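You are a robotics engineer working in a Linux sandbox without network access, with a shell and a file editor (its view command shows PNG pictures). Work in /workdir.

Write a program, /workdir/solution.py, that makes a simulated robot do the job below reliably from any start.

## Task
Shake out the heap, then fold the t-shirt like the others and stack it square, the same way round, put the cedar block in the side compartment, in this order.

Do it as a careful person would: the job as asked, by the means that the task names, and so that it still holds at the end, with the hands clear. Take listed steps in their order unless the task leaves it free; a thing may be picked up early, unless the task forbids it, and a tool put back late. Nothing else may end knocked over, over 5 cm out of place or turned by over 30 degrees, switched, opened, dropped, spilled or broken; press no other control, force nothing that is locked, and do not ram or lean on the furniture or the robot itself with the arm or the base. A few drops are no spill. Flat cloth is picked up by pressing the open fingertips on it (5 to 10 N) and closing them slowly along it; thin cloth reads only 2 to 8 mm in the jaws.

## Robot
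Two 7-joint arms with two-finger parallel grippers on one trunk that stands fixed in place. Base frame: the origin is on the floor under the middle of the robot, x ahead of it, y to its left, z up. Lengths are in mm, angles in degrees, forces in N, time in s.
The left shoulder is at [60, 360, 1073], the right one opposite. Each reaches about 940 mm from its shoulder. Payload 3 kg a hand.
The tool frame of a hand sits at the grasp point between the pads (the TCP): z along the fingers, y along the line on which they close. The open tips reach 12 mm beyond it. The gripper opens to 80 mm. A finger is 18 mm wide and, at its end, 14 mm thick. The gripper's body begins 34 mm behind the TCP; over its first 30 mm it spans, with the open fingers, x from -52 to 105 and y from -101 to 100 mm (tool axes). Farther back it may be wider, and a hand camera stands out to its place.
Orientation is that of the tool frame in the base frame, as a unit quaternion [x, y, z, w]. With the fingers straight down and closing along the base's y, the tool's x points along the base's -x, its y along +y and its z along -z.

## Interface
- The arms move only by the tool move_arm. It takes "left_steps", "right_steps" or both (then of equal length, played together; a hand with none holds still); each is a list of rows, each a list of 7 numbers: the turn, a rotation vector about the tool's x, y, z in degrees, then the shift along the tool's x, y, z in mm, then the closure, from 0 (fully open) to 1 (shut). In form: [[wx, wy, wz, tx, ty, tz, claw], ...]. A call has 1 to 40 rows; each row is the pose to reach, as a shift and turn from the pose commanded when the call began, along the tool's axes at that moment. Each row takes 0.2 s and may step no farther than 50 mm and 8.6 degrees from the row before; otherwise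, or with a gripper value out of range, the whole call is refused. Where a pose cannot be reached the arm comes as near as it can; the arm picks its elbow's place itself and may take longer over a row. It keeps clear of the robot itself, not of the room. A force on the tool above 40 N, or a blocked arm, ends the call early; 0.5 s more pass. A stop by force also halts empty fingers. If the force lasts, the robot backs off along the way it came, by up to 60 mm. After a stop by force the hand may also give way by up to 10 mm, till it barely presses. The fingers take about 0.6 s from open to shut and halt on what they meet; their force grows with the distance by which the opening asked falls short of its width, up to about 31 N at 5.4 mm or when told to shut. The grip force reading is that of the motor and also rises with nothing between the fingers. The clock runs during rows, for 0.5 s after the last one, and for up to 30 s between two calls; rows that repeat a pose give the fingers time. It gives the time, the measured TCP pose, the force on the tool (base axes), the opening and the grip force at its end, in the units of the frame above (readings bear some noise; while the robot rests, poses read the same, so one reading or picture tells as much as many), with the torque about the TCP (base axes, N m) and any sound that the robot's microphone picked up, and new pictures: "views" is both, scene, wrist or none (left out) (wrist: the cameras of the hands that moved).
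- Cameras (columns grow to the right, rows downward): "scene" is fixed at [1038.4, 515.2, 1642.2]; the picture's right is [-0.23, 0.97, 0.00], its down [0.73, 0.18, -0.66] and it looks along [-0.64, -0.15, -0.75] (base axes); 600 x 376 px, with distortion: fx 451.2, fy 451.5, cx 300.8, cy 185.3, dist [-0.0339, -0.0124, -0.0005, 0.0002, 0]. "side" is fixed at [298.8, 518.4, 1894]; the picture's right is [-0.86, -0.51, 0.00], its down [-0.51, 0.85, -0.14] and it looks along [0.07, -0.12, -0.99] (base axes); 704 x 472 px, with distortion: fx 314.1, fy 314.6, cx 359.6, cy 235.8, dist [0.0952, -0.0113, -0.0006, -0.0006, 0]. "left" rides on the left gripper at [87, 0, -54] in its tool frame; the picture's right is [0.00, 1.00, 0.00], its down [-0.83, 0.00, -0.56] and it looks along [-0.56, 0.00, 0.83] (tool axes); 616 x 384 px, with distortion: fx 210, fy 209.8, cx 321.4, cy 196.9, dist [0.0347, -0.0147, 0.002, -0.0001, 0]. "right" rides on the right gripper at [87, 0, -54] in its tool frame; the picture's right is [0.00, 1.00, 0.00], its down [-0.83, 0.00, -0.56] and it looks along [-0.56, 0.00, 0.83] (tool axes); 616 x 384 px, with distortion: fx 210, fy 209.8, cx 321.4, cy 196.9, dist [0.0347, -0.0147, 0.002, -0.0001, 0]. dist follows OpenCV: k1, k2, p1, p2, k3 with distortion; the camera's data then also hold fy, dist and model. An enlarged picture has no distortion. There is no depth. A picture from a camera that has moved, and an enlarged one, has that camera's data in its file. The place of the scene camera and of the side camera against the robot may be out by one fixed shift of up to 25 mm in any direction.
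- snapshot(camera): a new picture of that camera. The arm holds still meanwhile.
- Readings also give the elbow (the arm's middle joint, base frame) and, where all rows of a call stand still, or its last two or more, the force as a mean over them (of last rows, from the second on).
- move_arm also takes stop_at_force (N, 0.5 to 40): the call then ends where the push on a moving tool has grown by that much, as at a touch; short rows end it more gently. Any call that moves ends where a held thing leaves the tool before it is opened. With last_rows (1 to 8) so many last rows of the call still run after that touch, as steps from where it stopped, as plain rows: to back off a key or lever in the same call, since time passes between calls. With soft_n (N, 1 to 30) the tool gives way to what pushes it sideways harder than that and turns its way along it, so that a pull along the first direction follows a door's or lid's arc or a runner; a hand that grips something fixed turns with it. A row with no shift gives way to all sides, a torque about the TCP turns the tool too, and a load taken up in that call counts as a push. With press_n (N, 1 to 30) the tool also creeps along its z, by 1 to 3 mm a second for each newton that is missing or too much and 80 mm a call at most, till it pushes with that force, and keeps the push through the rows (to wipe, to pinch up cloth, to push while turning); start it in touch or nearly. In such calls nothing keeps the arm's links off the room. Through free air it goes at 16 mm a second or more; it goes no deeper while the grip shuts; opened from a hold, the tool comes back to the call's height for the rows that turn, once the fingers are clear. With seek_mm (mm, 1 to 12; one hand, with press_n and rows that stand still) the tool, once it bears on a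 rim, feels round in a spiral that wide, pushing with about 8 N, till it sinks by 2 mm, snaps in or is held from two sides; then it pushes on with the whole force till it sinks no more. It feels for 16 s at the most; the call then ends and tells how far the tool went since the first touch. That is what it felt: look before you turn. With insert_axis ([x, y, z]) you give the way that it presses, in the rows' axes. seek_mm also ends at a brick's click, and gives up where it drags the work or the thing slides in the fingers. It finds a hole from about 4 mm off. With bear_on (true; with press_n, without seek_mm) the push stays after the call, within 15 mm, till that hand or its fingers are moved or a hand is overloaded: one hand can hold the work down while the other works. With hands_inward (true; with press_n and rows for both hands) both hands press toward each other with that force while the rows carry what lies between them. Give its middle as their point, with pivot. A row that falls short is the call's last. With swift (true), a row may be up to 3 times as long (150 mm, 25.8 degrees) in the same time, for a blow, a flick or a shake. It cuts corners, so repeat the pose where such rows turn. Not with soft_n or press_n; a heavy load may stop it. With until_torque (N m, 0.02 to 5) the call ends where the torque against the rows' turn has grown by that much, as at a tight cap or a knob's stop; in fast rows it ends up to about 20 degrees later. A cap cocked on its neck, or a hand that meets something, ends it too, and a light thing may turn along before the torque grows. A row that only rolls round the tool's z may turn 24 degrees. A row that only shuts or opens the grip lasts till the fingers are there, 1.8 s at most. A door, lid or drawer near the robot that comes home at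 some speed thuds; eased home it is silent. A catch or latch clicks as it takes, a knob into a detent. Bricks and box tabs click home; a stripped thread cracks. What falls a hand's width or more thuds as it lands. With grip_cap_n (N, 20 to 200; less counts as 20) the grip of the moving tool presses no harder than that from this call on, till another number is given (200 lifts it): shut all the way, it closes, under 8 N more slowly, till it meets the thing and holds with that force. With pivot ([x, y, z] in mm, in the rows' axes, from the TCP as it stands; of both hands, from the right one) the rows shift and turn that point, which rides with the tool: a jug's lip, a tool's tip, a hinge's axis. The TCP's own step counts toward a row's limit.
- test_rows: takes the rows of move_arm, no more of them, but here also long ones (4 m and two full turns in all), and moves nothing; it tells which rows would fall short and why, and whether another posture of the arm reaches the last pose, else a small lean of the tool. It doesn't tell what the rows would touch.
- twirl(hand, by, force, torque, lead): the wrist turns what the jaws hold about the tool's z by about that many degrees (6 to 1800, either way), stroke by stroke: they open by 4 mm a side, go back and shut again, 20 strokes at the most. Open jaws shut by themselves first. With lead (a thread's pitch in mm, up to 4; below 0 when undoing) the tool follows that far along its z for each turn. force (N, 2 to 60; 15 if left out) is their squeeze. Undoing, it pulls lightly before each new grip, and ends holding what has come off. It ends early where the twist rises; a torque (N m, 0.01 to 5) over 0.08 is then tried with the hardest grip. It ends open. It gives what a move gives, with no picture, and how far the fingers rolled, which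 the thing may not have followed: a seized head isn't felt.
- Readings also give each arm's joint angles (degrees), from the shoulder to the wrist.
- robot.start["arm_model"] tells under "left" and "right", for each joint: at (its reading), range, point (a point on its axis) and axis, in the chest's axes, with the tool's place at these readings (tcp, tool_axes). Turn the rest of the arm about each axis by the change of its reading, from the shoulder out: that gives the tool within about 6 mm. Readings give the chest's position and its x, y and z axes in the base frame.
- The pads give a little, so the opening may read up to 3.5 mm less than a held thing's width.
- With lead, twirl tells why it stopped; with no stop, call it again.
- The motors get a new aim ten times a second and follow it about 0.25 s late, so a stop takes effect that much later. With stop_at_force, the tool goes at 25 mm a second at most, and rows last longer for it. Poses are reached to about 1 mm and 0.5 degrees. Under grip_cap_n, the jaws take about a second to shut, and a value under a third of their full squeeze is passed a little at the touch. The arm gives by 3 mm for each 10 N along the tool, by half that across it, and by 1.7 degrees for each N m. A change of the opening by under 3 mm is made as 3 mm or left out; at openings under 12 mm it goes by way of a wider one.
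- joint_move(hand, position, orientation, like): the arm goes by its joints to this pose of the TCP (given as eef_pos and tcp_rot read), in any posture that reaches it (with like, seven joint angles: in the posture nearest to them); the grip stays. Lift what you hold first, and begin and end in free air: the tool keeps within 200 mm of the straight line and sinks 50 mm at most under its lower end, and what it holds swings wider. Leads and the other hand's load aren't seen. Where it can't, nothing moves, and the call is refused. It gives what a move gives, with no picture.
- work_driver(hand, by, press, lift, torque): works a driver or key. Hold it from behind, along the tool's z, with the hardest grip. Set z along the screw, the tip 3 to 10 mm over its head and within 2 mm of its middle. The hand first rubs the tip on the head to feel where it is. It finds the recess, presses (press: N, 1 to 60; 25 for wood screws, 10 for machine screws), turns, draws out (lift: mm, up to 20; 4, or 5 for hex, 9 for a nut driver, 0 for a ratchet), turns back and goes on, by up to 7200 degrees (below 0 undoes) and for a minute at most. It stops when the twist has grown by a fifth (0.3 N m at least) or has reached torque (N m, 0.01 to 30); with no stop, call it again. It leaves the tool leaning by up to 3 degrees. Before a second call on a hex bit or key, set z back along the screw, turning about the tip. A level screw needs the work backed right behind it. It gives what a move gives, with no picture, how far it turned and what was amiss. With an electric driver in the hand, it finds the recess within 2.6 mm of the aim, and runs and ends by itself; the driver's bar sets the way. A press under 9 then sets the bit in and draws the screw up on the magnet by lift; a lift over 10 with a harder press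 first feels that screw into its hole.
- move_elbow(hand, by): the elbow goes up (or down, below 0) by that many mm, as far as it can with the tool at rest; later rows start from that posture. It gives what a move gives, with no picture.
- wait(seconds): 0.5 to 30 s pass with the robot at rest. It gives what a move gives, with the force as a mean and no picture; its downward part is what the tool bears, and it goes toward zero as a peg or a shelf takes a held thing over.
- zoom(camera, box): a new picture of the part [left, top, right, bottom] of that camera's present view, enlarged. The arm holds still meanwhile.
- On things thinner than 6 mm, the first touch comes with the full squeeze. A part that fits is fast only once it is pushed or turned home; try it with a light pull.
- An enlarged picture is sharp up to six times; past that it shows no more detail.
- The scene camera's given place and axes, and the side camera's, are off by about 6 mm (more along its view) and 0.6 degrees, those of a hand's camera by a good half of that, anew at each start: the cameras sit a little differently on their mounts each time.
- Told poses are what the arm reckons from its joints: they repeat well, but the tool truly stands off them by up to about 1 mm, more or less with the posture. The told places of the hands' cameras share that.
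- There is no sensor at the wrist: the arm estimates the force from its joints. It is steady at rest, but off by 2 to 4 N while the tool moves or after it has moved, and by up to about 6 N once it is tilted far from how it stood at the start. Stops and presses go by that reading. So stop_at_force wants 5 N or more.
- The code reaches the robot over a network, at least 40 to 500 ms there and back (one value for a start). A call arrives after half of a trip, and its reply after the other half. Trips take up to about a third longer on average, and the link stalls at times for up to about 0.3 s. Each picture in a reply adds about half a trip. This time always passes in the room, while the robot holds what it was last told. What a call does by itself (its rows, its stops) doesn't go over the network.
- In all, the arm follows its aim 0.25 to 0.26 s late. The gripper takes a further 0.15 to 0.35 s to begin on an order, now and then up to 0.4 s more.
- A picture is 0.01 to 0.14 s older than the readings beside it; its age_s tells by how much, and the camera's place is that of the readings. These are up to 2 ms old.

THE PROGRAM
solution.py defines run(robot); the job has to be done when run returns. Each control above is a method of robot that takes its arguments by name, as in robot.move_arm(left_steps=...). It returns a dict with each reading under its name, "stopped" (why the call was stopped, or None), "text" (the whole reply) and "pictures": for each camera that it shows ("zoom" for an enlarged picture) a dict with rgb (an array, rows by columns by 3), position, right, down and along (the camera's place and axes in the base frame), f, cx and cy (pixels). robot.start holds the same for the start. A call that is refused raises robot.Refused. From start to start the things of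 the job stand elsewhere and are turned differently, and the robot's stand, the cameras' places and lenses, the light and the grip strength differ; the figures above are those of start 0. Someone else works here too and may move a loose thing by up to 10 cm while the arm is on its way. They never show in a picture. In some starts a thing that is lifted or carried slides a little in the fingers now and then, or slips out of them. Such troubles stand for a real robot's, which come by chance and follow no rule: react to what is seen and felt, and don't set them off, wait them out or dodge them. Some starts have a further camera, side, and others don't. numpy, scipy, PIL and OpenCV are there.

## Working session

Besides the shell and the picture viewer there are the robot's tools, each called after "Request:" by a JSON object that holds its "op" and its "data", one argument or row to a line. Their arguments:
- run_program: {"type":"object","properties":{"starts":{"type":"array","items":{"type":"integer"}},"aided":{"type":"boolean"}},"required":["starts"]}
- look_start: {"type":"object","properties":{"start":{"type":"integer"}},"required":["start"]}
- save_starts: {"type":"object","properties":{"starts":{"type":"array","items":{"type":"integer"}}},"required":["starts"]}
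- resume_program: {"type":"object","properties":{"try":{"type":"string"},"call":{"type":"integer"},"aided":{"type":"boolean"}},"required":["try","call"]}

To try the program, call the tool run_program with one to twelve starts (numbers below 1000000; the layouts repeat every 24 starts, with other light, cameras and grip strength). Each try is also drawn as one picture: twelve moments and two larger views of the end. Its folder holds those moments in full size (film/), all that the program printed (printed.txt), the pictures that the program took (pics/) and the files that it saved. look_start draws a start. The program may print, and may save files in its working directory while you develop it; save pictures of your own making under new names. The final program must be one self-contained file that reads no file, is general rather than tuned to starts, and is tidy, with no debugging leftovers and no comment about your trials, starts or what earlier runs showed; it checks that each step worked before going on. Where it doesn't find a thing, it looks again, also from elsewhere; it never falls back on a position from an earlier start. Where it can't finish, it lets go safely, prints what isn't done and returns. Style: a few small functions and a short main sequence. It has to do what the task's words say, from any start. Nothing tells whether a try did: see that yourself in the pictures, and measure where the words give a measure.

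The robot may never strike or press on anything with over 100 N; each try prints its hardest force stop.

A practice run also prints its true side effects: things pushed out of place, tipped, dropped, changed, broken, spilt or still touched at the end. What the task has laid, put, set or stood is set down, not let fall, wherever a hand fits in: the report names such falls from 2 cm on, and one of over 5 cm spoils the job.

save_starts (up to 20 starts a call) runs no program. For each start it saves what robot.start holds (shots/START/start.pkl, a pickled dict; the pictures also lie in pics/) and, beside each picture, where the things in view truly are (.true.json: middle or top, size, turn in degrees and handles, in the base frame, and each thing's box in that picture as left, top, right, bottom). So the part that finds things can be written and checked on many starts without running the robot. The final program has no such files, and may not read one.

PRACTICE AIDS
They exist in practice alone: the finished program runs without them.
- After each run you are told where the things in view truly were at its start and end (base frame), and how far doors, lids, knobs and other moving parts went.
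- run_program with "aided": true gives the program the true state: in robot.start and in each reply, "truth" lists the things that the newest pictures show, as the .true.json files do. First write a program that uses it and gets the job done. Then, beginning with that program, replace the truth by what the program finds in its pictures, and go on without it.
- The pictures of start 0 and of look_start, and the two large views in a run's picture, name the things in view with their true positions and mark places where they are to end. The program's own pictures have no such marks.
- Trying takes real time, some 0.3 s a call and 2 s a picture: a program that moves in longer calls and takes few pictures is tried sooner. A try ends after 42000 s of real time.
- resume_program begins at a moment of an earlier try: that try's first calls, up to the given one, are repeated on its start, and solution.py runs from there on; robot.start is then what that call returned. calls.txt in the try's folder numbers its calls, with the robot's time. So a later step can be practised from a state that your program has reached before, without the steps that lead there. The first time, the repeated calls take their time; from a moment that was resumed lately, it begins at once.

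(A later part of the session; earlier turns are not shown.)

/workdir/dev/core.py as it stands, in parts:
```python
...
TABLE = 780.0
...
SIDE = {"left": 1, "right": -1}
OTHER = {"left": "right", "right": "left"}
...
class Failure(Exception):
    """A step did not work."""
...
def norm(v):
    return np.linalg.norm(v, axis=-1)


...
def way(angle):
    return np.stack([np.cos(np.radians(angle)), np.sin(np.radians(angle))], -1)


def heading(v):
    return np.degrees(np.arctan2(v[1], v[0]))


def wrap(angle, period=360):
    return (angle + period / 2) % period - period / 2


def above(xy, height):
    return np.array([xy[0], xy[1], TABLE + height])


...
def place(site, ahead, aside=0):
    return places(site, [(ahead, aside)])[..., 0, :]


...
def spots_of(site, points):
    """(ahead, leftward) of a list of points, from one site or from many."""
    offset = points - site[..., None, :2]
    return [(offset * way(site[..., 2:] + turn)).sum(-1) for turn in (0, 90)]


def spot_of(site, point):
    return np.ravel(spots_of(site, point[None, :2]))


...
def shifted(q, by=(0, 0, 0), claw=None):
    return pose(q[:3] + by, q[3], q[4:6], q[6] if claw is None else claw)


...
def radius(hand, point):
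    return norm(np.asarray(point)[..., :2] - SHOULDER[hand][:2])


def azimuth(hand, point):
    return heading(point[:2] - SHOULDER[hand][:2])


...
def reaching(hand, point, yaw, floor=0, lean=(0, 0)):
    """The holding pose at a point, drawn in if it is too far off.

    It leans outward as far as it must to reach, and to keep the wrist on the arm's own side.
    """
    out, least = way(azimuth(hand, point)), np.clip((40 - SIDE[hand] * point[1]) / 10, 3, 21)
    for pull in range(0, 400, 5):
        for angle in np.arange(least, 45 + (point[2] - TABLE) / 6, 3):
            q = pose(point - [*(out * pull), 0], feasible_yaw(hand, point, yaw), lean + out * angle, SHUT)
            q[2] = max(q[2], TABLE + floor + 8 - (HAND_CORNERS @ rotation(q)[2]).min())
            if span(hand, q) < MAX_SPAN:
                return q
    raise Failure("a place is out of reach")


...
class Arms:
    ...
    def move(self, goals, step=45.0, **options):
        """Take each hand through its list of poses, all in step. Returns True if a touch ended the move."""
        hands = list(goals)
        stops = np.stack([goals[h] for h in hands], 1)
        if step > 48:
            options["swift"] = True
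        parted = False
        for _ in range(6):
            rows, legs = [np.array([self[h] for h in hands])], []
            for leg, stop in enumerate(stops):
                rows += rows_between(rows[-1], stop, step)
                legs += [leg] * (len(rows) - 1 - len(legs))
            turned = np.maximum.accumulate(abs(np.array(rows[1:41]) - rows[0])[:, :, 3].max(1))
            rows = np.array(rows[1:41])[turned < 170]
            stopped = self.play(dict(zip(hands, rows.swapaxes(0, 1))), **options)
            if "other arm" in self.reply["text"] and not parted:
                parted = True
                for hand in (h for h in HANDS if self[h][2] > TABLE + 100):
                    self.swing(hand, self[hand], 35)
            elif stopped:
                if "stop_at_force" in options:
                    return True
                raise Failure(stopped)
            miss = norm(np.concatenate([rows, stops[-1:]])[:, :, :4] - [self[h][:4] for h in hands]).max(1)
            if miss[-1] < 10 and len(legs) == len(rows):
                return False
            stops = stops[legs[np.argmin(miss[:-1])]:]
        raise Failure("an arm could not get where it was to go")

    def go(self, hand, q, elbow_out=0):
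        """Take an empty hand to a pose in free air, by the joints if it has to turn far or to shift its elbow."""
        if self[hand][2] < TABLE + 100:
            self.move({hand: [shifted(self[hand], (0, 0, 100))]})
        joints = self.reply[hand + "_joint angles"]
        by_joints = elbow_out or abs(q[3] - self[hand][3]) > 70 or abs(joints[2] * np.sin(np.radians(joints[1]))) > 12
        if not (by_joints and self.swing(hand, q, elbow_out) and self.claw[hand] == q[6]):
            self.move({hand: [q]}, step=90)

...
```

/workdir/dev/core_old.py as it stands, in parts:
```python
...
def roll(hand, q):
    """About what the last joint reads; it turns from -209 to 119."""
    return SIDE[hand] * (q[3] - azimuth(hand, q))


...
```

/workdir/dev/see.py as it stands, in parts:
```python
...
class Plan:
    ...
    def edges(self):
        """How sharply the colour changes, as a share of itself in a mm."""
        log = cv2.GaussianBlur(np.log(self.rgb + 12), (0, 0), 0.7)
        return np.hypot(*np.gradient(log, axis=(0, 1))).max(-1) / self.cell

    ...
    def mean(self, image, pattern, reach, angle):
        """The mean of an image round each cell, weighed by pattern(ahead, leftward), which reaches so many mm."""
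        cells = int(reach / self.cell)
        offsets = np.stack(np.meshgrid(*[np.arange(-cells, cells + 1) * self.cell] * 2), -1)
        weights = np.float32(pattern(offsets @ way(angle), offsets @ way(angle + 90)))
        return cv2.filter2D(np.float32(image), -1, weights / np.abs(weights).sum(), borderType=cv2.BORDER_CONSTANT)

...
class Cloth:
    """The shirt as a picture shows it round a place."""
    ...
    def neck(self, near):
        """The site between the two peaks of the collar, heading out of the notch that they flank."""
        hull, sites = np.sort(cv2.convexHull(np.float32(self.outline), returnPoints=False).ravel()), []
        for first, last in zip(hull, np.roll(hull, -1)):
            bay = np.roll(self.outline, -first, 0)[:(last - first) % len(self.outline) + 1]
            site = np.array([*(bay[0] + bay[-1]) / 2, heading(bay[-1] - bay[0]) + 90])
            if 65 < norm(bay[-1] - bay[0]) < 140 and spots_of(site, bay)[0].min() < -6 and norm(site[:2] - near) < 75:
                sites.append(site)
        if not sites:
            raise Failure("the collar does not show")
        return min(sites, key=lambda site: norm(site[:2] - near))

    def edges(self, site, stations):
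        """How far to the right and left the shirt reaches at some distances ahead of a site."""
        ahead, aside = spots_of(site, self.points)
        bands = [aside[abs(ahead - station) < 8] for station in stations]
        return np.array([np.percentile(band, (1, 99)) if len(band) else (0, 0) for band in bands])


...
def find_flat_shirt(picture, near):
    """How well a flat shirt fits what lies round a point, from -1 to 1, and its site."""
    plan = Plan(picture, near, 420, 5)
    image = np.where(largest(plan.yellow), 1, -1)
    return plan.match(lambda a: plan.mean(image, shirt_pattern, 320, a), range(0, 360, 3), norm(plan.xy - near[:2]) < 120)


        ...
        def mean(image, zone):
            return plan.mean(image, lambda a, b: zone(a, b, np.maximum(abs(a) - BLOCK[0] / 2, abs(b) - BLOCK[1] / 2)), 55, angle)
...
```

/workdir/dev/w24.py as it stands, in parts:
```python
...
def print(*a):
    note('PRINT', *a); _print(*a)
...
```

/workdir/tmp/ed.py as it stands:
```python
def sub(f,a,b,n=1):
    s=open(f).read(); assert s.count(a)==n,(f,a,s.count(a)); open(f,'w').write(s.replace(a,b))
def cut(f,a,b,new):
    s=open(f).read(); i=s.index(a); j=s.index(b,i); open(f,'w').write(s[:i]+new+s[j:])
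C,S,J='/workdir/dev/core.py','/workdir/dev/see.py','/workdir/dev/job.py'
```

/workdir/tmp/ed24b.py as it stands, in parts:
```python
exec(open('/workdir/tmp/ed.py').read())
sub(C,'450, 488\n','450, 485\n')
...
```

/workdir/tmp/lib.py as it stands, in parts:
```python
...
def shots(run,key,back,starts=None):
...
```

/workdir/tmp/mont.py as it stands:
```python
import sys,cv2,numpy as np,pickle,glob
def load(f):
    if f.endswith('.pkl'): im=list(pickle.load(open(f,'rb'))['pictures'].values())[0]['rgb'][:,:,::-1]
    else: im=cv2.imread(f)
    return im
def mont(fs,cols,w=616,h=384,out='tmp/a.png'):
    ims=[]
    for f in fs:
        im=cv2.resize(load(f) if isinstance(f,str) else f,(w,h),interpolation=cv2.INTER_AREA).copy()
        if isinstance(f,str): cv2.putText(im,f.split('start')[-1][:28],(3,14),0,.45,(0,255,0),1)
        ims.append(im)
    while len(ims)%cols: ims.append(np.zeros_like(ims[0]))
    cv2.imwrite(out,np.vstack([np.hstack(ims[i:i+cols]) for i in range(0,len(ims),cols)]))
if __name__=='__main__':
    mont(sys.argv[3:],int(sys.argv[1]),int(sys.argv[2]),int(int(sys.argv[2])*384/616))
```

View /workdir/tmp/a.png

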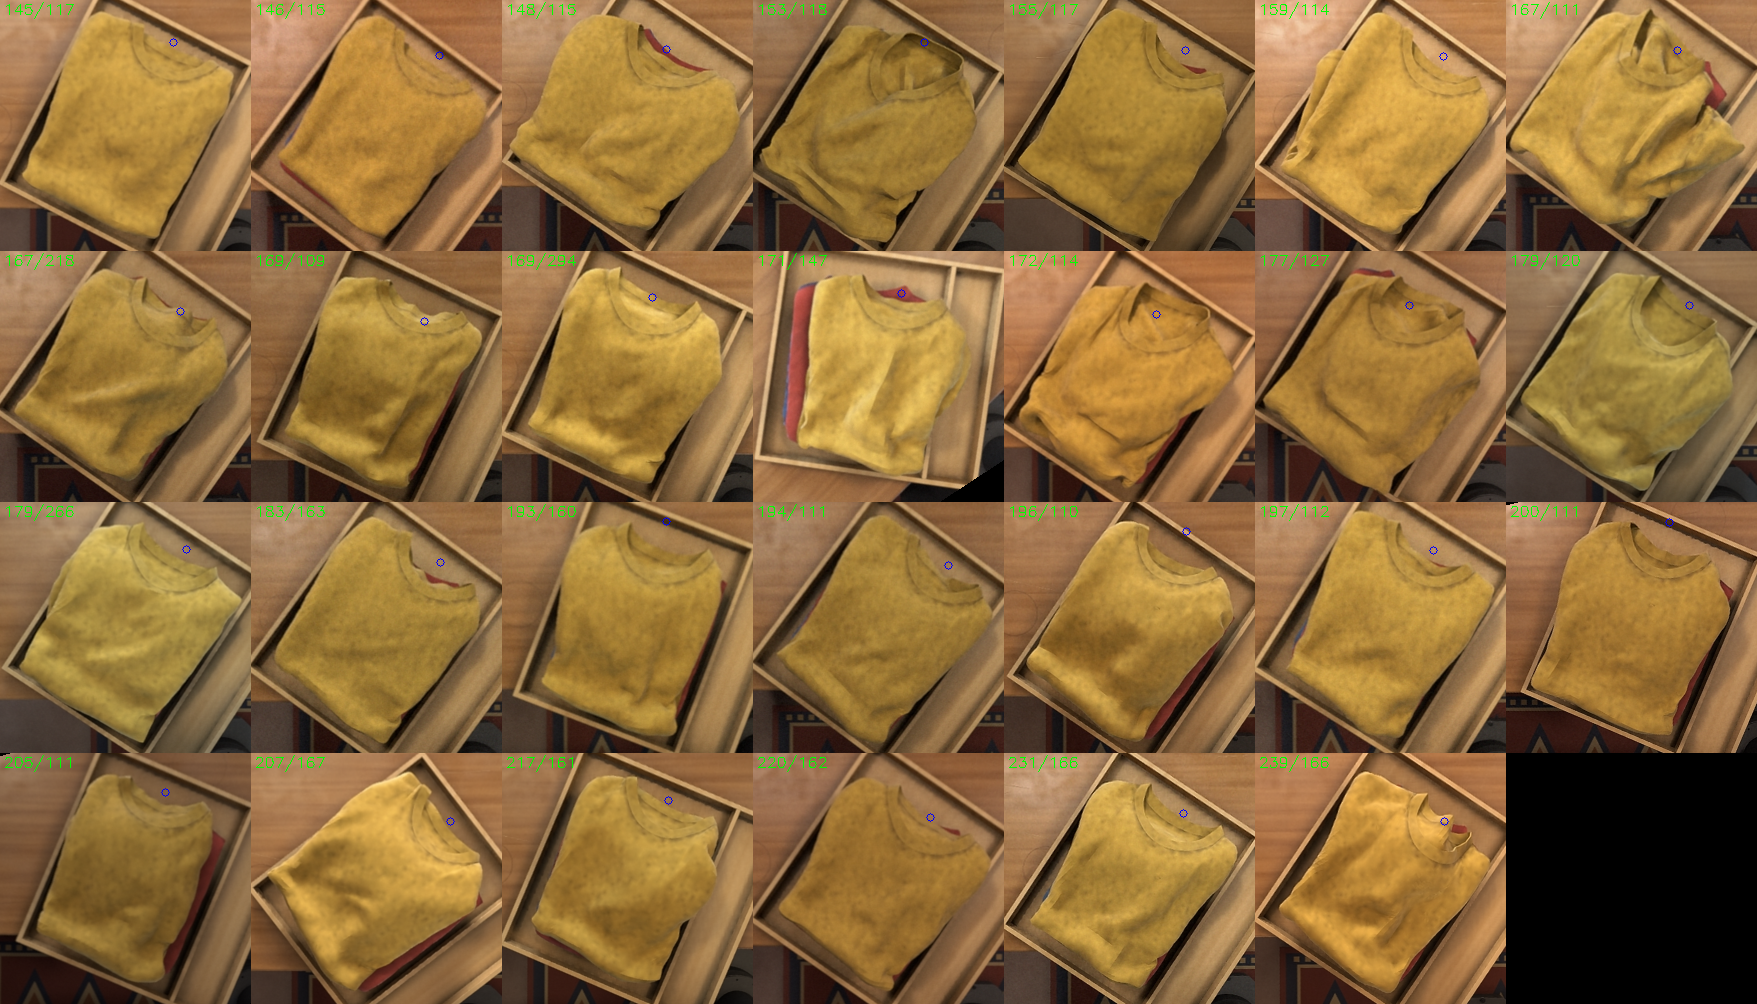

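```bash
cd /workdir; cat > tmp/nk3.py <<'E'
from lib import *
def cands(self, near):
    hull, out = np.sort(cv2.convexHull(np.float32(self.outline), returnPoints=False).ravel()), []
    for first, last in zip(hull, np.roll(hull, -1)):
        bay = np.roll(self.outline, -first, 0)[:(last - first) % len(self.outline) + 1]
        site = np.array([*(bay[0] + bay[-1]) / 2, heading(bay[-1] - bay[0]) + 90])
        w=norm(bay[-1]-bay[0]); d=-spots_of(site,bay)[0].min()
        if 55<w<150 and d>4 and norm(site[:2]-near)<95: out.append((site,w,d))
    return out
rng=np.random.default_rng(0)
for run in ['018','019','023','024']:
    for name,pic,t,l in shots(run,'flat',1):
        if t is None: continue
        c=np.mean(t['own_corners'],0); res=set()
        for k in range(2):
            cc=above(c[:2]+rng.normal(size=2)*10,6)
            try: cloth=Cloth(pic,cc,400); fit,site=find_flat_shirt(pic,cc)
            except Failure: continue
            if fit<0.77: continue
            cs=cands(cloth,place(site,205))
            print(run,name,'truth',np.round(spot_of(site,np.array(t['neck']))),*[f'| {np.round(spot_of(site,s))} a{wrap(s[2]-site[2]):.0f} w{w:.0f} d{d:.0f}' for s,w,d in cs]) if len(cs)!=1 or k==0 or not 65<cs[0][1]<140 else 0
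E
cd tmp; python3 nk3.py 2>&1 | cut -c1-150 | tail -100; grep -n "^flat\|^band" ../runs/024_start218/log.txt
```

```text
018 145/68 truth [199.  31.] | [200.  31.] a18 w97 d8
018 146/68 truth [206.  20.] | [216.  19.] a3 w101 d15
018 147/67 truth [205.   8.] | [213.   4.] a7 w99 d15 | [205. -86.] a-19 w87 d6
018 147/67 truth [207.  -3.] | [214.  -7.] a4 w101 d15 | [203. -93.] a-22 w76 d6
018 148/68 truth [192.  45.] | [208.  56.] a10 w104 d19
018 153/64 truth [202.  24.] | [219.  27.] a6 w106 d15 | [212. -65.] a-17 w83 d5
018 153/64 truth [201.  23.] | [219.  26.] a6 w104 d16 | [212. -64.] a-18 w81 d6
018 155/65 truth [198.  18.] | [214.  21.] a6 w98 d15 | [203. -72.] a-20 w93 d4
018 155/65 truth [201.  19.] | [216.  24.] a7 w102 d15 | [206. -69.] a-20 w91 d4
018 157/64 truth [190.  -3.] | [218.  17.] a6 w90 d30
018 159/64 truth [201.   1.] | [212.   4.] a3 w97 d17
018 159/230 truth [162.   1.]
018 159/230 truth [159.   1.]
018 167/64 truth [193.  33.] | [213.  36.] a8 w102 d16
018 167/64 truth [194.  32.] | [215.  35.] a8 w102 d16 | [210. -56.] a-17 w84 d4
018 167/172 truth [192.  59.] | [212.  60.] a13 w110 d14 | [209. -49.] a-15 w115 d6
018 167/172 truth [194.  62.] | [213.  64.] a13 w107 d14 | [210. -49.] a-15 w117 d6
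019 169/64 truth [211.   8.] | [219.  11.] a7 w103 d14
019 169/251 truth [215.  -2.] | [221.  -0.] a4 w105 d11
019 170/64 truth [191.  13.] | [210.  16.] a5 w95 d19
019 171/93 truth [175.  26.] | [184.  31.] a16 w105 d15
019 171/214 truth [194.  23.] | [210.  25.] a4 w107 d23
019 171/267 truth [196.  -5.] | [196.  76.] a21 w68 d6 | [210.  -6.] a2 w102 d20
019 171/267 truth [195.   3.] | [191.  86.] a24 w68 d6 | [209.   3.] a4 w103 d20
019 172/64 truth [204.  15.] | [211.  17.] a8 w103 d14 | [203. -80.] a-19 w87 d4
019 172/64 truth [205.  19.] | [211.  21.] a8 w103 d14 | [204. -76.] a-19 w87 d4
019 172/175 truth [202.  14.] | [210.  16.] a10 w103 d15 | [201. -89.] a-19 w110 d5
019 172/175 truth [200.  12.] | [208.  14.] a10 w103 d15 | [199. -91.] a-19 w110 d5
019 173/104 truth [199.  -1.] | [217.  -7.] a2 w103 d21
019 173/260 truth [174.   4.]
019 173/260 truth [171.   4.]
019 176/64 truth [209. -10.] | [221. -12.] a-2 w100 d14
019 176/272 truth [207.  -9.] | [219.  -5.] a2 w100 d17 | [200.  82.] a26 w78 d5
019 176/272 truth [207.  -9.] | [219.  -6.] a2 w100 d16 | [198.  85.] a26 w84 d5
019 177/80 truth [199.   9.] | [216.  12.] a2 w96 d19
019 178/107 truth [186.  -6.] | [188.  -2.] a-1 w107 d16
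019 179/64 truth [204.  44.] | [214.  43.] a8 w102 d15 | [209. -53.] a-15 w88 d5
019 179/64 truth [202.  46.] | [213.  46.] a8 w102 d14 | [209. -49.] a-15 w88 d5
019 179/220 truth [207.  50.] | [215.  51.] a10 w104 d13 | [208. -57.] a-17 w106 d6
019 179/220 truth [206.  51.] | [214.  52.] a10 w106 d13 | [207. -54.] a-18 w103 d6
019 181/90 truth [206. -12.] | [216.  -9.] a0 w99 d15
019 181/90 truth [205. -14.] | [198.  93.] a18 w106 d12 | [215. -10.] a-0 w102 d16
019 183/116 truth [193.   9.] | [213.  11.] a4 w113 d22
023 193/64 truth [194.  41.] | [205.  51.] a11 w106 d20
023 193/115 truth [204. -20.] | [216. -20.] a-1 w102 d14
023 194/64 truth [197.  23.] | [212.  25.] a7 w102 d14
023 194/174 truth [197. -17.] | [212. -18.] a1 w96 d17
023 195/65 truth [206.   6.] | [217.   4.] a3 w100 d14
023 195/176 truth [193.  48.] | [204.  47.] a13 w106 d15 | [203. -60.] a-13 w107 d5
023 195/176 truth [196.  34.] | [207.  32.] a10 w106 d15 | [200. -74.] a-16 w107 d5
023 196/64 truth [199.  33.] | [213.  30.] a5 w96 d19
023 196/176 truth [196.   2.] | [194.  86.] a18 w74 d10 | [208.   8.] a3 w85 d12 | [176. -83.] a-36 w110 d18
023 196/176 truth [196.  -2.] | [194.  82.] a18 w74 d9 | [208.   5.] a3 w84 d12 | [177. -85.] a-36 w106 d17
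023 197/64 truth [200.  -8.] | [220.  -7.] a1 w103 d17
023 197/179 truth [200.   4.] | [199.  90.] a26 w72 d7 | [218.   4.] a3 w106 d15
023 200/64 truth [197.  16.] | [216.  19.] a4 w95 d19
023 200/172 truth [170. -50.] | [183.  69.] a9 w145 d17 | [189. -52.] a-6 w100 d23
023 200/172 truth [169. -49.] | [183.  72.] a9 w145 d18 | [188. -51.] a-6 w103 d24
023 203/64 truth [195.  67.] | [214.  70.] a9 w104 d14 | [206. -35.] a-16 w104 d5
023 203/64 truth [195.  66.] | [213.  69.] a9 w104 d14 | [209. -26.] a-17 w89 d5
023 203/170 truth [184.  62.] | [197.  73.] a-2 w130 d18
023 204/120 truth [186.  -3.] | [204.  -4.] a4 w108 d18 | [192. -85.] a-29 w62 d17
023 204/120 truth [182.  -0.] | [200.  -2.] a4 w108 d18 | [188. -83.] a-29 w62 d17
023 205/64 truth [204.  -2.] | [217.  -5.] a0 w103 d16 | [201. -93.] a-23 w81 d5
023 205/64 truth [200.   8.] | [213.   4.] a3 w101 d15 | [202. -86.] a-20 w84 d5
023 206/64 truth [210.  -7.] | [208.  71.] a19 w59 d5 | [220.  -6.] a3 w95 d20
023 206/64 truth [210.  -7.] | [209.  69.] a20 w56 d5 | [220.  -7.] a2 w95 d20 | [208. -81.] a-27 w59 d11
023 207/64 truth [187.  25.] | [202.  23.] a9 w104 d18
023 207/118 truth [185.  58.] | [201.  57.] a10 w104 d20 | [194. -91.] a-22 w59 d4
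024 216/168 truth [117.  44.]
024 216/168 truth [109.  54.]
024 217/116 truth [213.   0.] | [215.   5.] a9 w99 d12 | [204. -93.] a-22 w102 d6
024 217/116 truth [213.  -1.] | [188.  91.] a28 w88 d7 | [216.   4.] a8 w97 d13
024 218/64 truth [192.  25.] | [204.  29.] a8 w102 d17
024 218/167 truth [199.  51.] | [207.  55.] a9 w108 d15 | [201. -48.] a-16 w103 d7
024 218/167 truth [196.  53.] | [204.  57.] a9 w106 d15 | [198. -46.] a-16 w104 d6
024 219/65 truth [200.  13.] | [213.  17.] a5 w103 d15 | [198. -87.] a-21 w111 d4
024 220/64 truth [204.   4.] | [213.  11.] a4 w102 d15 | [203. -79.] a-19 w85 d4
024 220/64 truth [205.   3.] | [215.  10.] a4 w101 d15 | [206. -77.] a-19 w78 d4
024 220/115 truth [210.  -0.] | [219.   7.] a3 w101 d15
024 224/64 truth [196.  10.] | [213.  15.] a9 w100 d15 | [209. -72.] a-17 w78 d5
024 224/64 truth [198.  -2.] | [214.   2.] a5 w103 d15 | [206. -85.] a-20 w76 d5
024 227/64 truth [201.  42.] | [216.  43.] a8 w104 d15
024 227/64 truth [203.  25.] | [219.  24.] a6 w104 d15 | [208. -70.] a-20 w90 d5
024 227/134 truth [185. -42.] | [189.  48.] a21 w79 d5 | [198. -44.] a-6 w103 d14
024 227/134 truth [188. -40.] | [187.  61.] a21 w103 d5 | [201. -42.] a-6 w101 d14
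024 228/64 truth [205.  40.] | [212.  37.] a8 w101 d14 | [211. -40.] a-17 w56 d5
024 228/188 truth [206.  37.] | [213.  30.] a1 w104 d14
024 230/67 truth [202.  13.] | [222.  16.] a7 w103 d14 | [210. -92.] a-21 w106 d7
024 230/67 truth [202.  15.] | [222.  17.] a7 w103 d15 | [209. -91.] a-21 w106 d7
024 230/118 truth [197. -14.] | [215. -14.] a0 w103 d16
024 231/64 truth [209.   5.] | [219.   6.] a6 w106 d15
024 231/116 truth [199.  -6.] | [206.  -9.] a4 w101 d13
024 231/116 truth [199.  -3.] | [206.  -5.] a4 w99 d13 | [199. -92.] a-18 w66 d4
024 239/64 truth [200.  11.] | [214.  20.] a5 w104 d16
024 239/117 truth [187.  21.] | [203.  31.] a10 w105 d16 | [200. -68.] a-14 w97 d6
024 239/117 truth [190.  24.] | [205.  34.] a10 w104 d15 | [203. -65.] a-14 w94 d6
96:flat 0.84 [741.3 160.2  84. ]
98:band [36 25  7 -9 -6 -3 -5  4 43 42 39 18  8 -2  5  0]
182:flat 0.73 [751.3 155.2  81. ]
264:flat 0.82 [751.3 155.2  81. ]
266:band [ 7  3  1 -2 -1  2  2  3  8  7  4  7  6  1  4  8]
```

```bash
cd /workdir; python3 - <<'E'
exec(open('/workdir/tmp/ed.py').read())
cut(S,'        hull, sites = np.sort','    def edges(self, site','''        hull, notches = np.sort(cv2.convexHull(np.float32(self.outline), returnPoints=False).ravel()), []
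        for first, last in zip(hull, np.roll(hull, -1)):
            bay = np.roll(self.outline, -first, 0)[:(last - first) % len(self.outline) + 1]
            site = np.array([*(bay[0] + bay[-1]) / 2, heading(bay[-1] - bay[0]) + 90])
            depth, distance = -spots_of(site, bay)[0].min(), norm(site[:2] - near)
            if 65 < norm(bay[-1] - bay[0]) < 140 and depth > 6 and distance < 75:
                notches.append((depth - distance / 5, site))
        if not notches:
            raise Failure("the collar does not show")
        return max(notches, key=lambda notch: notch[0])[1]

''')
# C
sub(C,'''    It leans outward as far as it must to reach, and to keep the wrist on the arm's own side.
    """
    out, least = way(azimuth(hand, point)), np.clip((40 - SIDE[hand] * point[1]) / 10, 3, 21)
''','''    It leans outward as far as it must to reach, and to keep the wrist on the arm's own side and off the other shoulder.
    """
    bearing, least = azimuth(hand, point), np.clip((40 - SIDE[hand] * point[1]) / 10, 3, 21)
    out = way(bearing - SIDE[hand] * np.clip(3 * (-SIDE[hand] * bearing - 71), 0, 18))
''')
sub(C,'''            stops = stops[legs[np.argmin(miss[:-1])]:]
        raise Failure("an arm could not get where it was to go")
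''','''            stops = stops[legs[np.argmin(miss[:-1])]:]
        if miss[-1] > 25:
            raise Failure("an arm could not get where it was to go")
        return False
''')
sub(C,'''        if self[hand][2] < TABLE + 100:
            self.move({hand: [shifted(self[hand], (0, 0, 100))]})
''','''        forward = 60 * (radius(OTHER[hand], self[hand]) < 300)
        if forward or self[hand][2] < TABLE + 100:
            with suppress(Failure):
                self.move({hand: [shifted(self[hand], (forward, 0, 100))]})
''')
E
grep -n "twist" dev/job.py; cat dev/w20t.py | head -60; cat tmp/ps.py | head -40
```

```text
319:def trail(bench, hand, taker, hang, stops, twist=None):
322:    Its lowest tip trails behind. `twist` is the hand's yaw against the drag. Returns the site that the stops count from.
327:    if twist is not None:
328:        yaw += wrap(site[2] + twist - yaw + 45 * SIDE[hand]) - 45 * SIDE[hand]
427:    start = gripping(hand, walls[0], tray[2], azimuth(hand, walls[0]) - 45 * SIDE[hand] - turn / 2, twist=0)
428:    end = gripping(hand, walls[1], goal[2], start[3] + turn, twist=0)
484:    twist = arms["right"][3] - heading(bench.shirt - arms["right"][:2])
486:        lane = trail(bench, "right", "left", 475, [(60, 460), (330, 210)], twist + turn)


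FILM = False
import re
def check_hold(arms, hands): pass
def run(robot):
    robot = Spy(robot); arms = Arms(robot)
    print('wall', round(time.time()) % 100000)
    sets = [((517, -202, 68.5), (470, 450, -22), 0), ((521, -178, 70), (488, 470, -21), 0), ((640, -134, 69), (640, 330, -25), 70)]
    for fold, pile, dz in sets:
        fold = np.array(fold, float); pile = np.array(pile, float)
        poses = {h: shifted(gripping(h, above(place(fold, 0, SIDE[h] * LIFT_GAP / 2), 30 + dz), fold[2], fold[2] - 90 * SIDE[h], 10, range(LIFT_TILT, 24, 3)), claw=WIDE) for h in HANDS}
        for h in HANDS: arms.go(h, shifted(poses[h], -130 * rotation(poses[h])[:, 2]), 30)
        arms.move({h: [poses[h]] for h in HANDS}, step=35)
        arms.move({h: [shifted(poses[h], 13 * rotation(poses[h])[:, 2], SHUT)] for h in HANDS}, step=35)
        try:
            top = PILE_HEIGHT + FOLD_LINE; across = pile[2] + 90
            here, now, gap = held_line(arms)
            first, last = (place(pile, ahead) for ahead in LAYING)
            carry(arms, [(here, 100 + dz)], now, gap + 3, tilt=LIFT_TILT, step=25)
            carry(arms, [(here, top + 30)], now, gap + 3, tilt=LIFT_TILT, step=30)
            carry(arms, [(first, top + 25)] * 3, across, gap + 3, tilt=LIFT_TILT, step=30)
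            print('first', held_line(arms), first)
            carry(arms, [(first, top + 5)] * 2 + [(last, PILE_HEIGHT + 30 + (dz if pile[0] > 550 else 0))], across, gap + 3, TRAY_HEIGHT, LIFT_TILT, step=25)
            print('last', held_line(arms), last, [np.int32(arms.reply[h + '_joint angles']).tolist() for h in HANDS])
            arms.let_go(HANDS)
        except Exception as e:
            print('carry FAIL', str(e)[:200])
        for h in ('right', 'left'): arms.go(h, viewing(h, above((640, 400 * SIDE[h]), 0), 480, 0))
    print('wall', round(time.time()) % 100000)
import sys,os; sys.path[:0]=['/workdir','/workdir/tmp']
from pm import *
import __main__
ims=[]
for spec in sys.argv[1:]:
    b=bench_of(spec); im=np.ascontiguousarray(b.rgb[::-1,::-1,::-1].swapaxes(0,1)); im=cv2.resize(im,None,fx=2,fy=2)
    px=lambda q:np.int32(((b.plan.xy[-1,-1]-np.array(q)[...,:2])/2)[...,::-1])
    for f,lv,col in((b.inland,0,(255,255,255)),(b.clear,0,(0,0,255))):
        m=cv2.resize(np.uint8(f>lv)[::-1,::-1].T.copy(),None,fx=2,fy=2); cv2.drawContours(im,cv2.findContours(m,cv2.RETR_LIST,cv2.CHAIN_APPROX_NONE)[0],-1,col,1)
    print(spec,'home',b.home,'pile',b.pile(b.home)); S.note=lambda *a:print('   ',*a)
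    def box(s,a,c,col): cv2.polylines(im,[px(places(s,[(a[0],c[0]),(a[0],c[1]),(a[1],c[1]),(a[1],c[0])]))],True,col,1); cv2.circle(im,px(s),3,col,-1); cv2.line(im,px(s),px(place(s,80)),col,1)
    strip=plan_strip(b); tray=best_sites(lambda t:tray_margins(b,t,strip))[0]
    box(strip,*STRIP_AREA,(0,255,255)); box(tray,*TRAY_AREA,(0,255,0)); box(b.pile(tray),(-114,114),(-94,94),(255,0,255))
    print('    strip',np.int32(strip),'pile',np.int32(b.pile(tray)))
    for h in HANDS: cv2.circle(im,px(SHOULDER[h]),6,(255,0,0),-1); cv2.circle(im,px(SHOULDER[h]),450,(255,0,0),1)
    im=im[60:600,100:900].copy(); cv2.putText(im,spec,(5,15),0,.6,(0,255,0),2); ims.append(im)
while len(ims)%2: ims.append(0*ims[0])
cv2.imwrite('/workdir/tmp/a.png',np.vstack([np.hstack(ims[i:i+2]) for i in range(0,len(ims),2)]))
```

```bash
cd /workdir; python3 - <<'E'
exec(open('/workdir/tmp/ed.py').read())
sub(C,'''        forward = 60 * (radius(OTHER[hand], self[hand]) < 300)
        if forward or self[hand][2] < TABLE + 100:
            with suppress(Failure):
                self.move({hand: [shifted(self[hand], (forward, 0, 100))]})
''','''        if self[hand][2] < TABLE + 100:
            off_the_other_shoulder = 60 * (radius(OTHER[hand], self[hand]) < 300)
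            self.move({hand: [shifted(self[hand], (off_the_other_shoulder, 0, 100))]})
''')
E
cat tmp/h6.py | head -70
```

```text
import sys,re,glob,pickle,numpy as np
exec(open('/workdir/dev/core.py').read()); exec(open('/workdir/dev/kin.py').read())
st=pickle.load(open('/workdir/shots/3/start.pkl','rb')); K={h[0].upper():Kin(st,h) for h in HANDS}
def yaw_of(h,j):
    axes=K[h].fk(np.radians(j))[1]; lean=unit(axes[:2,2])*np.degrees(np.arctan2(norm(axes[:2,2]),-axes[2,2]))
    return -heading((rotation(pose((0,0,0),0,lean)).T@axes)[:,0])
def truth(l):
    m=re.search(r'\[\[.*\]\] \[.*?\]',l)
    if m: return np.array(re.findall(r'-?\d+',m[0]),float).reshape(5,3)
def hands(l): return {h:(np.array(p.split(),float),float(o),np.array(j.split(),float)) for h,p,o,j in re.findall(r'([LR])\[(.*?)\].*? o([\d.]+) j\[(.*?)\]',l)}
NM=['H0','H1','S2','S3','N']; out=[]
def nums(x): return np.array(re.findall(r'-?[\d.]+',x.split(']')[0].split('[')[1]),float)
for run in sys.argv[1:]:
  for d in sorted(glob.glob(f'runs/{run}_start*')):
    n=d.split('start')[1]; L=open(d+'/log.txt').read().split('\n')
    for i,l in enumerate(L):
        if not l.startswith('tip right'): continue
        T0=truth(L[i-1])
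        if T0 is None: continue
        j=next((j for j in range(i+1,len(L)) if L[j].startswith(('tip','AGAIN'))),None)
        if j is None or not L[j].startswith('tip left'): continue
        seg=L[i:j]; ks=[k for k,x in enumerate(seg) if x.startswith('site')]
        if not ks: continue
        k=ks[-1]; site=nums(seg[k]); ru=next((x.split()[1:3] for x in seg if x.startswith('run-up')),['',''])
        p,o,jj=[hands(x)['R'] for x in seg[:k] if 'R' in hands(x)][-1]; yaw0=yaw_of('R',jj)
        sts=[(truth(seg[m-1]),hands(x)['R']) for m,x in enumerate(seg) if m>k and 'R' in hands(x) and truth(seg[m-1]) is not None]
        hi=[s for s in sts if s[1][0][2]>1240]
        if len(hi)<2: continue
        T,(p1,_,j1)=hi[1]; dd=norm(T-p1); c=int(np.argmin(dd))
        if c>1 or dd[c]>40: continue
        far=2 if c==0 else 3; yaw1=yaw_of('R',j1)
        T2,(p2,_,j2)=hi[-1]; yaw2=yaw_of('R',j2); yaw3=yaw_of('R',sts[-1][1][2])
        body=heading(T0[[2,3,4]].mean(0)[:2]-p[:2])
        off=(T[far]-T[4])[:2]; off2=(T2[far]-T2[4])[:2]; wing=(T[1-c]-p1)[:2]
        pick=nums(L[j]); T3=truth(L[j-1]); ta=next((x.split()[2] for x in L[j:] if x.startswith('taut')),'')
        phi=wrap(yaw2-yaw0+body-site[2])
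        before=[x for x in L[:i] if x.startswith(('tip','AGAIN'))]
        kind='first' if not before else 'hold' if before[-1].startswith('AGAIN') else before[-1].split()[1]
        a,b=spot_of(site,pick)
        out.append((kind,run,n,f'{kind:5} {run}:{n:>3} {NM[c]} body/jaw {wrap(body-yaw0):5.0f} | sleeve/body {wrap(heading(off)-yaw1+yaw0-body):5.0f} {norm(off):3.0f} dz {p1[2]-T[far][2]:3.0f} wing/body {wrap(heading(wing)-yaw1+yaw0-body):5.0f} {norm(wing):3.0f} | phi {phi:5.0f} {wrap(yaw3-yaw2):4.0f} off/drag {wrap(heading(off2)-site[2]):5.0f} {norm(off2):3.0f} ru {ru[1]:>3} | at {a:4.0f} {b:4.0f} miss {norm(pick-T3[far][:2]):3.0f} taut {ta}'))
for *_,s in sorted(out): print(s)
```

```bash
cd /workdir; python3 tmp/h6.py 019 023 024 2>&1 | cut -c1-175 | tail -90
```

```text
first 019:168 H1 body/jaw   116 | sleeve/body   135 100 dz 326 wing/body   144  27 | phi  -142   -1 off/drag   -18  86 ru     | at   59   12 miss 144 taut 453
first 019:169 H0 body/jaw   -79 | sleeve/body   104  95 dz 496 wing/body   154  40 | phi   112   -0 off/drag  -170  91 ru     | at  -54   16 miss  12 taut 509
first 019:170 H0 body/jaw   -74 | sleeve/body   123 135 dz 488 wing/body   176  42 | phi    37   -1 off/drag   133 128 ru     | at  -37   93 miss  10 taut 509
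first 019:171 H0 body/jaw   -90 | sleeve/body    42 130 dz 471 wing/body   135  79 | phi    14   -0 off/drag    64 125 ru     | at   51   82 miss  17 taut 508
first 019:172 H0 body/jaw   -73 | sleeve/body   156 110 dz 491 wing/body  -158  54 | phi    43    1 off/drag  -155  91 ru     | at  -23   34 miss  15 taut 494
first 019:176 H0 body/jaw  -122 | sleeve/body   138 137 dz 532 wing/body   105  90 | phi     2    1 off/drag   136 109 ru     | at  -44   54 miss   5 taut 509
first 019:177 H0 body/jaw  -107 | sleeve/body   174 120 dz 490 wing/body   124  67 | phi    -5   -0 off/drag  -131  90 ru     | at  -30  -24 miss  11 taut 509
first 019:178 H0 body/jaw   -65 | sleeve/body    49  90 dz 490 wing/body  -119  50 | phi    41    1 off/drag    61  90 ru     | at    9   51 miss  49 taut 480
first 019:179 H0 body/jaw   -59 | sleeve/body    64  53 dz 481 wing/body  -131  58 | phi    75   -0 off/drag   136  64 ru     | at  -28   29 miss  15 taut 507
first 019:181 H0 body/jaw  -128 | sleeve/body   129 124 dz 496 wing/body   128  61 | phi    -1   -0 off/drag   139 121 ru     | at    3   73 miss   7 taut 486
first 019:183 H0 body/jaw   -69 | sleeve/body    88 124 dz 502 wing/body   167  87 | phi    31    1 off/drag   116 121 ru     | at   -5   83 miss  14 taut 414
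first 023:193 H0 body/jaw   -81 | sleeve/body   121  73 dz 481 wing/body    97  98 | phi   110    1 off/drag  -151  77 ru 150 | at  -35  -27 miss  16 taut 510
first 023:194 H0 body/jaw   -83 | sleeve/body   125  66 dz 484 wing/body   165  57 | phi    29    1 off/drag   171  62 ru 150 | at  -14   -3 miss  12 taut 508
first 023:195 H0 body/jaw   -74 | sleeve/body    33 150 dz 467 wing/body  -129  41 | phi    30   -1 off/drag    62 150 ru 150 | at   85   62 miss  65 taut 508
first 023:196 H0 body/jaw   -74 | sleeve/body   149  84 dz 493 wing/body    96  97 | phi    43    0 off/drag   120  74 ru 100 | at  -14   69 miss  13 taut 509
first 023:197 H0 body/jaw  -102 | sleeve/body    75  91 dz 490 wing/body   109  63 | phi    -2    1 off/drag    89  81 ru 150 | at    5   -1 miss  19 taut 498
first 023:200 H0 body/jaw  -126 | sleeve/body   113 124 dz 478 wing/body   115  40 | phi     0    2 off/drag   138 126 ru 100 | at   20   61 miss  11 taut 509
first 023:203 H0 body/jaw   -53 | sleeve/body   137  83 dz 492 wing/body   -78  60 | phi    66   -2 off/drag  -151 114 ru 150 | at  -16   20 miss   9 taut 508
first 023:205 H0 body/jaw  -127 | sleeve/body    96 143 dz 494 wing/body   134  52 | phi    -0   -0 off/drag   134 141 ru 150 | at    9   30 miss  15 taut 509
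first 023:206 H0 body/jaw   -91 | sleeve/body  -159 121 dz 504 wing/body   165  50 | phi    30   -0 off/drag  -178 160 ru  50 | at  -55  -47 miss  20 taut 510
first 023:207 H0 body/jaw   -54 | sleeve/body    99 117 dz 469 wing/body   169  41 | phi    52   -1 off/drag   143 113 ru 150 | at    6   57 miss  11 taut 509
first 024:217 H0 body/jaw   -87 | sleeve/body   130  80 dz 427 wing/body  -148  45 | phi    65    0 off/drag   178  90 ru  50 | at   52   43 miss  22 taut 467
first 024:218 H0 body/jaw   -85 | sleeve/body    54 108 dz 477 wing/body  -101  52 | phi    59    0 off/drag   119  99 ru  50 | at    8   64 miss  10 taut 510
first 024:219 H0 body/jaw   -69 | sleeve/body   116 130 dz 471 wing/body  -116  43 | phi    62   -0 off/drag   165 150 ru 100 | at  -17   79 miss  13 taut 509
first 024:220 H0 body/jaw   -69 | sleeve/body    73  64 dz 486 wing/body  -155  61 | phi    64   -0 off/drag   119  65 ru 100 | at    9   30 miss  41 taut 507
first 024:221 H0 body/jaw   -83 | sleeve/body   119 108 dz 496 wing/body   112  65 | phi    65   -2 off/drag   175 115 ru  50 | at  -30    5 miss  16 taut 509
first 024:224 H0 body/jaw  -127 | sleeve/body   121 123 dz 484 wing/body   147  57 | phi    60   -0 off/drag  -161 133 ru 150 | at   -9   14 miss  18 taut 509
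first 024:227 H0 body/jaw   -44 | sleeve/body    35 113 dz 489 wing/body   173  59 | phi    63   -0 off/drag   125  98 ru 150 | at   -4  103 miss  16 taut 510
first 024:228 H0 body/jaw   -54 | sleeve/body    90 127 dz 483 wing/body  -164  48 | phi    67   -1 off/drag   161 148 ru 150 | at  -54   30 miss  23 taut 509
first 024:230 H0 body/jaw   -89 | sleeve/body    95 107 dz 501 wing/body  -103  82 | phi    57   -0 off/drag   125 111 ru 100 | at  -15  102 miss   8 taut 509
first 024:231 H0 body/jaw   -58 | sleeve/body   159 137 dz 489 wing/body   149  68 | phi    67    1 off/drag  -136 138 ru  50 | at  -11  -54 miss  18 taut 509
first 024:239 H0 body/jaw   -81 | sleeve/body   132  96 dz 489 wing/body   143  58 | phi    65   -1 off/drag   169  75 ru 100 | at  -43   -2 miss  10 taut 509
hold  024:217 H0 body/jaw    11 | sleeve/body   155  98 dz 489 wing/body   164  48 | phi    10   -2 off/drag  -171 125 ru  50 | at   11  -55 miss  19 taut 505
left  019:169 H0 body/jaw   -34 | sleeve/body  -111  50 dz 486 wing/body    92  75 | phi   156   -0 off/drag    54  47 ru     | at  -25   62 miss  64 taut 400
left  019:169 H0 body/jaw   -52 | sleeve/body    65  80 dz 503 wing/body  -160  51 | phi   139   -1 off/drag  -125  80 ru     | at  -59  -71 miss  14 taut 509
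left  019:169 H0 body/jaw   -70 | sleeve/body  -146  65 dz 474 wing/body  -180  50 | phi   121    0 off/drag   -30  71 ru     | at  -15  -37 miss  16 taut 412
left  019:170 H1 body/jaw     4 | sleeve/body   -84 124 dz 478 wing/body   135  58 | phi   114   -1 off/drag     1 128 ru     | at  -11    1 miss  70 taut 501
left  019:170 H1 body/jaw    -8 | sleeve/body   -67 113 dz 349 wing/body  -105  56 | phi   103   -1 off/drag    41 122 ru     | at  104   69 miss  95 taut 387
left  019:170 H1 body/jaw    11 | sleeve/body  -140 144 dz 464 wing/body   179  47 | phi   121    1 off/drag   -18 153 ru     | at   29   76 miss  86 taut 480
left  019:171 H0 body/jaw   -77 | sleeve/body    44 121 dz 479 wing/body    97  87 | phi    27   -1 off/drag    85 122 ru     | at   17   30 miss  74 taut 500
left  019:172 H0 body/jaw   -98 | sleeve/body   174 135 dz 495 wing/body  -142  59 | phi    16    2 off/drag   169 138 ru     | at  -33   20 miss  13 taut 500
left  019:172 H0 body/jaw  -113 | sleeve/body   -50  68 dz 498 wing/body    69  59 | phi     3    0 off/drag   -40  72 ru     | at  -26  -21 miss  38 taut 429
left  019:173 H0 body/jaw   -17 | sleeve/body   162  40 dz 493 wing/body    77  48 | phi    84   -0 off/drag  -110  43 ru     | at  -21   18 miss  46 taut 504
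left  019:173 H1 body/jaw   -21 | sleeve/body   -48 159 dz 493 wing/body   159  66 | phi    79    1 off/drag    26 165 ru     | at  -37   10 miss 119 taut 493
left  019:176 H1 body/jaw    19 | sleeve/body   157  77 dz 492 wing/body    82  65 | phi   144    0 off/drag   -62  80 ru     | at  -51  -18 miss  58 taut 467
left  019:177 H1 body/jaw    -3 | sleeve/body   -56 127 dz 468 wing/body  -142  28 | phi    99    0 off/drag    45 134 ru     | at   29   62 miss  39 taut 483
left  019:177 H1 body/jaw   -15 | sleeve/body  -147  59 dz 448 wing/body   105  68 | phi    86    1 off/drag   -60  61 ru     | at   43   70 miss 101 taut 476
left  019:178 H0 body/jaw  -110 | sleeve/body    69  52 dz 493 wing/body  -140  53 | phi    -3   -0 off/drag    46  46 ru     | at   -9   24 miss  69 taut 456
left  019:178 H0 body/jaw  -116 | sleeve/body  -142 115 dz 470 wing/body  -167  50 | phi    -9    0 off/drag  -144 111 ru     | at   11   -8 miss  14 taut 508
left  019:183 H0 body/jaw   -92 | sleeve/body   156  65 dz 489 wing/body    53 126 | phi     8    1 off/drag   167  62 ru     | at  -38   -6 miss  13 taut 509
left  023:193 H0 body/jaw    -9 | sleeve/body  -109  77 dz 484 wing/body   137  54 | phi  -177   -1 off/drag    58  67 ru 150 | at  -41   35 miss  71 taut 510
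left  023:194 H0 body/jaw    42 | sleeve/body   -40  24 dz 479 wing/body   -43  83 | phi   153    1 off/drag   116  29 ru 150 | at  -16   41 miss  97 taut 502
left  023:195 H0 body/jaw   -79 | sleeve/body  -136  73 dz 502 wing/body  -105  79 | phi    24    0 off/drag  -117  80 ru 150 | at   15    0 miss  17 taut 508
left  023:196 H0 body/jaw    44 | sleeve/body    86 105 dz 468 wing/body  -165  48 | phi   161    0 off/drag   -93 103 ru 100 | at    2   28 miss  66 taut 505
left  023:197 H0 body/jaw    38 | sleeve/body   -31 115 dz 451 wing/body  -164  48 | phi   139    1 off/drag    94 115 ru 150 | at   23   61 miss  57 taut 469
left  023:203 H0 body/jaw  -126 | sleeve/body   -16 108 dz 493 wing/body   -79  95 | phi    -8    1 off/drag   -21 150 ru 150 | at  -14    2 miss 175 taut 485
left  023:205 H0 body/jaw  -116 | sleeve/body   -27  67 dz 464 wing/body   149  59 | phi    11    1 off/drag   -13  64 ru 150 | at   61  -21 miss  48 taut 
left  023:205 H0 body/jaw  -135 | sleeve/body   -98  96 dz 456 wing/body   -46  97 | phi    -7   -1 off/drag  -105  78 ru 150 | at   20  -47 miss  41 taut 483
left  023:206 H1 body/jaw    39 | sleeve/body   -78 166 dz 484 wing/body  -170  77 | phi   160    0 off/drag    81 175 ru  50 | at   14  106 miss  28 taut 508
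left  023:207 H0 body/jaw     8 | sleeve/body    92  21 dz 496 wing/body    38  77 | phi   114   -1 off/drag  -152  30 ru 150 | at  -18   30 miss  21 taut 509
left  024:218 H0 body/jaw    61 | sleeve/body   -77 127 dz 473 wing/body   114  57 | phi    87  -26 off/drag   -72 116 ru  50 | at   31  -13 miss  13 taut 507
left  024:218 H0 body/jaw    64 | sleeve/body   -99  29 dz 471 wing/body  -107 111 | phi    89  -25 off/drag    -0  30 ru  50 | at   39   -6 miss  15 taut 505
left  024:218 H1 body/jaw    78 | sleeve/body    66 153 dz 486 wing/body   146  55 | phi   104  -27 off/drag   175 160 ru  50 | at  -34   30 miss  17 taut 509
left  024:220 H0 body/jaw    57 | sleeve/body   157 107 dz 501 wing/body    97  56 | phi    89  -28 off/drag   -95 107 ru 100 | at  -48   24 miss  36 taut 508
left  024:224 H0 body/jaw  -118 | sleeve/body    33 118 dz 439 wing/body   118  54 | phi    68    1 off/drag    92 123 ru 150 | at   89   13 miss 108 taut 425
left  024:227 H0 body/jaw  -140 | sleeve/body   -61  60 dz 494 wing/body   151  40 | phi    62    1 off/drag   -15  60 ru 150 | at   18   37 miss  99 taut 480
left  024:228 H0 body/jaw  -116 | sleeve/body  -159  76 dz 489 wing/body  -167  46 | phi    58   -1 off/drag   -97  84 ru 150 | at   -8  -46 miss  23 taut 494
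left  024:230 H0 body/jaw    60 | sleeve/body   -67  52 dz 488 wing/body   163  44 | phi   101  -30 off/drag    63  40 ru 100 | at    2   72 miss  77 taut 489
left  024:231 H0 body/jaw     8 | sleeve/body   -53  84 dz 504 wing/body   173  64 | phi    63   -8 off/drag    62  71 ru  50 | at  -16   94 miss  53 taut 504
left  024:239 H0 body/jaw    62 | sleeve/body   -82  71 dz 483 wing/body   142  20 | phi    80  -27 off/drag     8  83 ru 100 | at   35   35 miss  16 taut 508
right 019:176 H0 body/jaw  -107 | sleeve/body    55 103 dz 380 wing/body   148  38 | phi    18    0 off/drag    62 102 ru     | at   66   -2 miss 121 taut 422
right 019:179 H0 body/jaw   -69 | sleeve/body  -124  47 dz 512 wing/body  -175  95 | phi    63    1 off/drag   -89  53 ru     | at   -9   25 miss  15 taut 509
right 023:204 H1 body/jaw  -122 | sleeve/body   -47 175 dz 473 wing/body   160  58 | phi    -3    1 off/drag   -37 165 ru 150 | at   33   33 miss 164 taut 485
right 024:227 H0 body/jaw   -42 | sleeve/body    75  63 dz 469 wing/body   -94  60 | phi    72   -0 off/drag   157  74 ru 150 | at   30   38 miss  16 taut 505
right 024:228 H1 body/jaw   -63 | sleeve/body   -65 159 dz 470 wing/body   160  91 | phi    68    0 off/drag    10 155 ru 150 | at   57  125 miss 173 taut 443
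```

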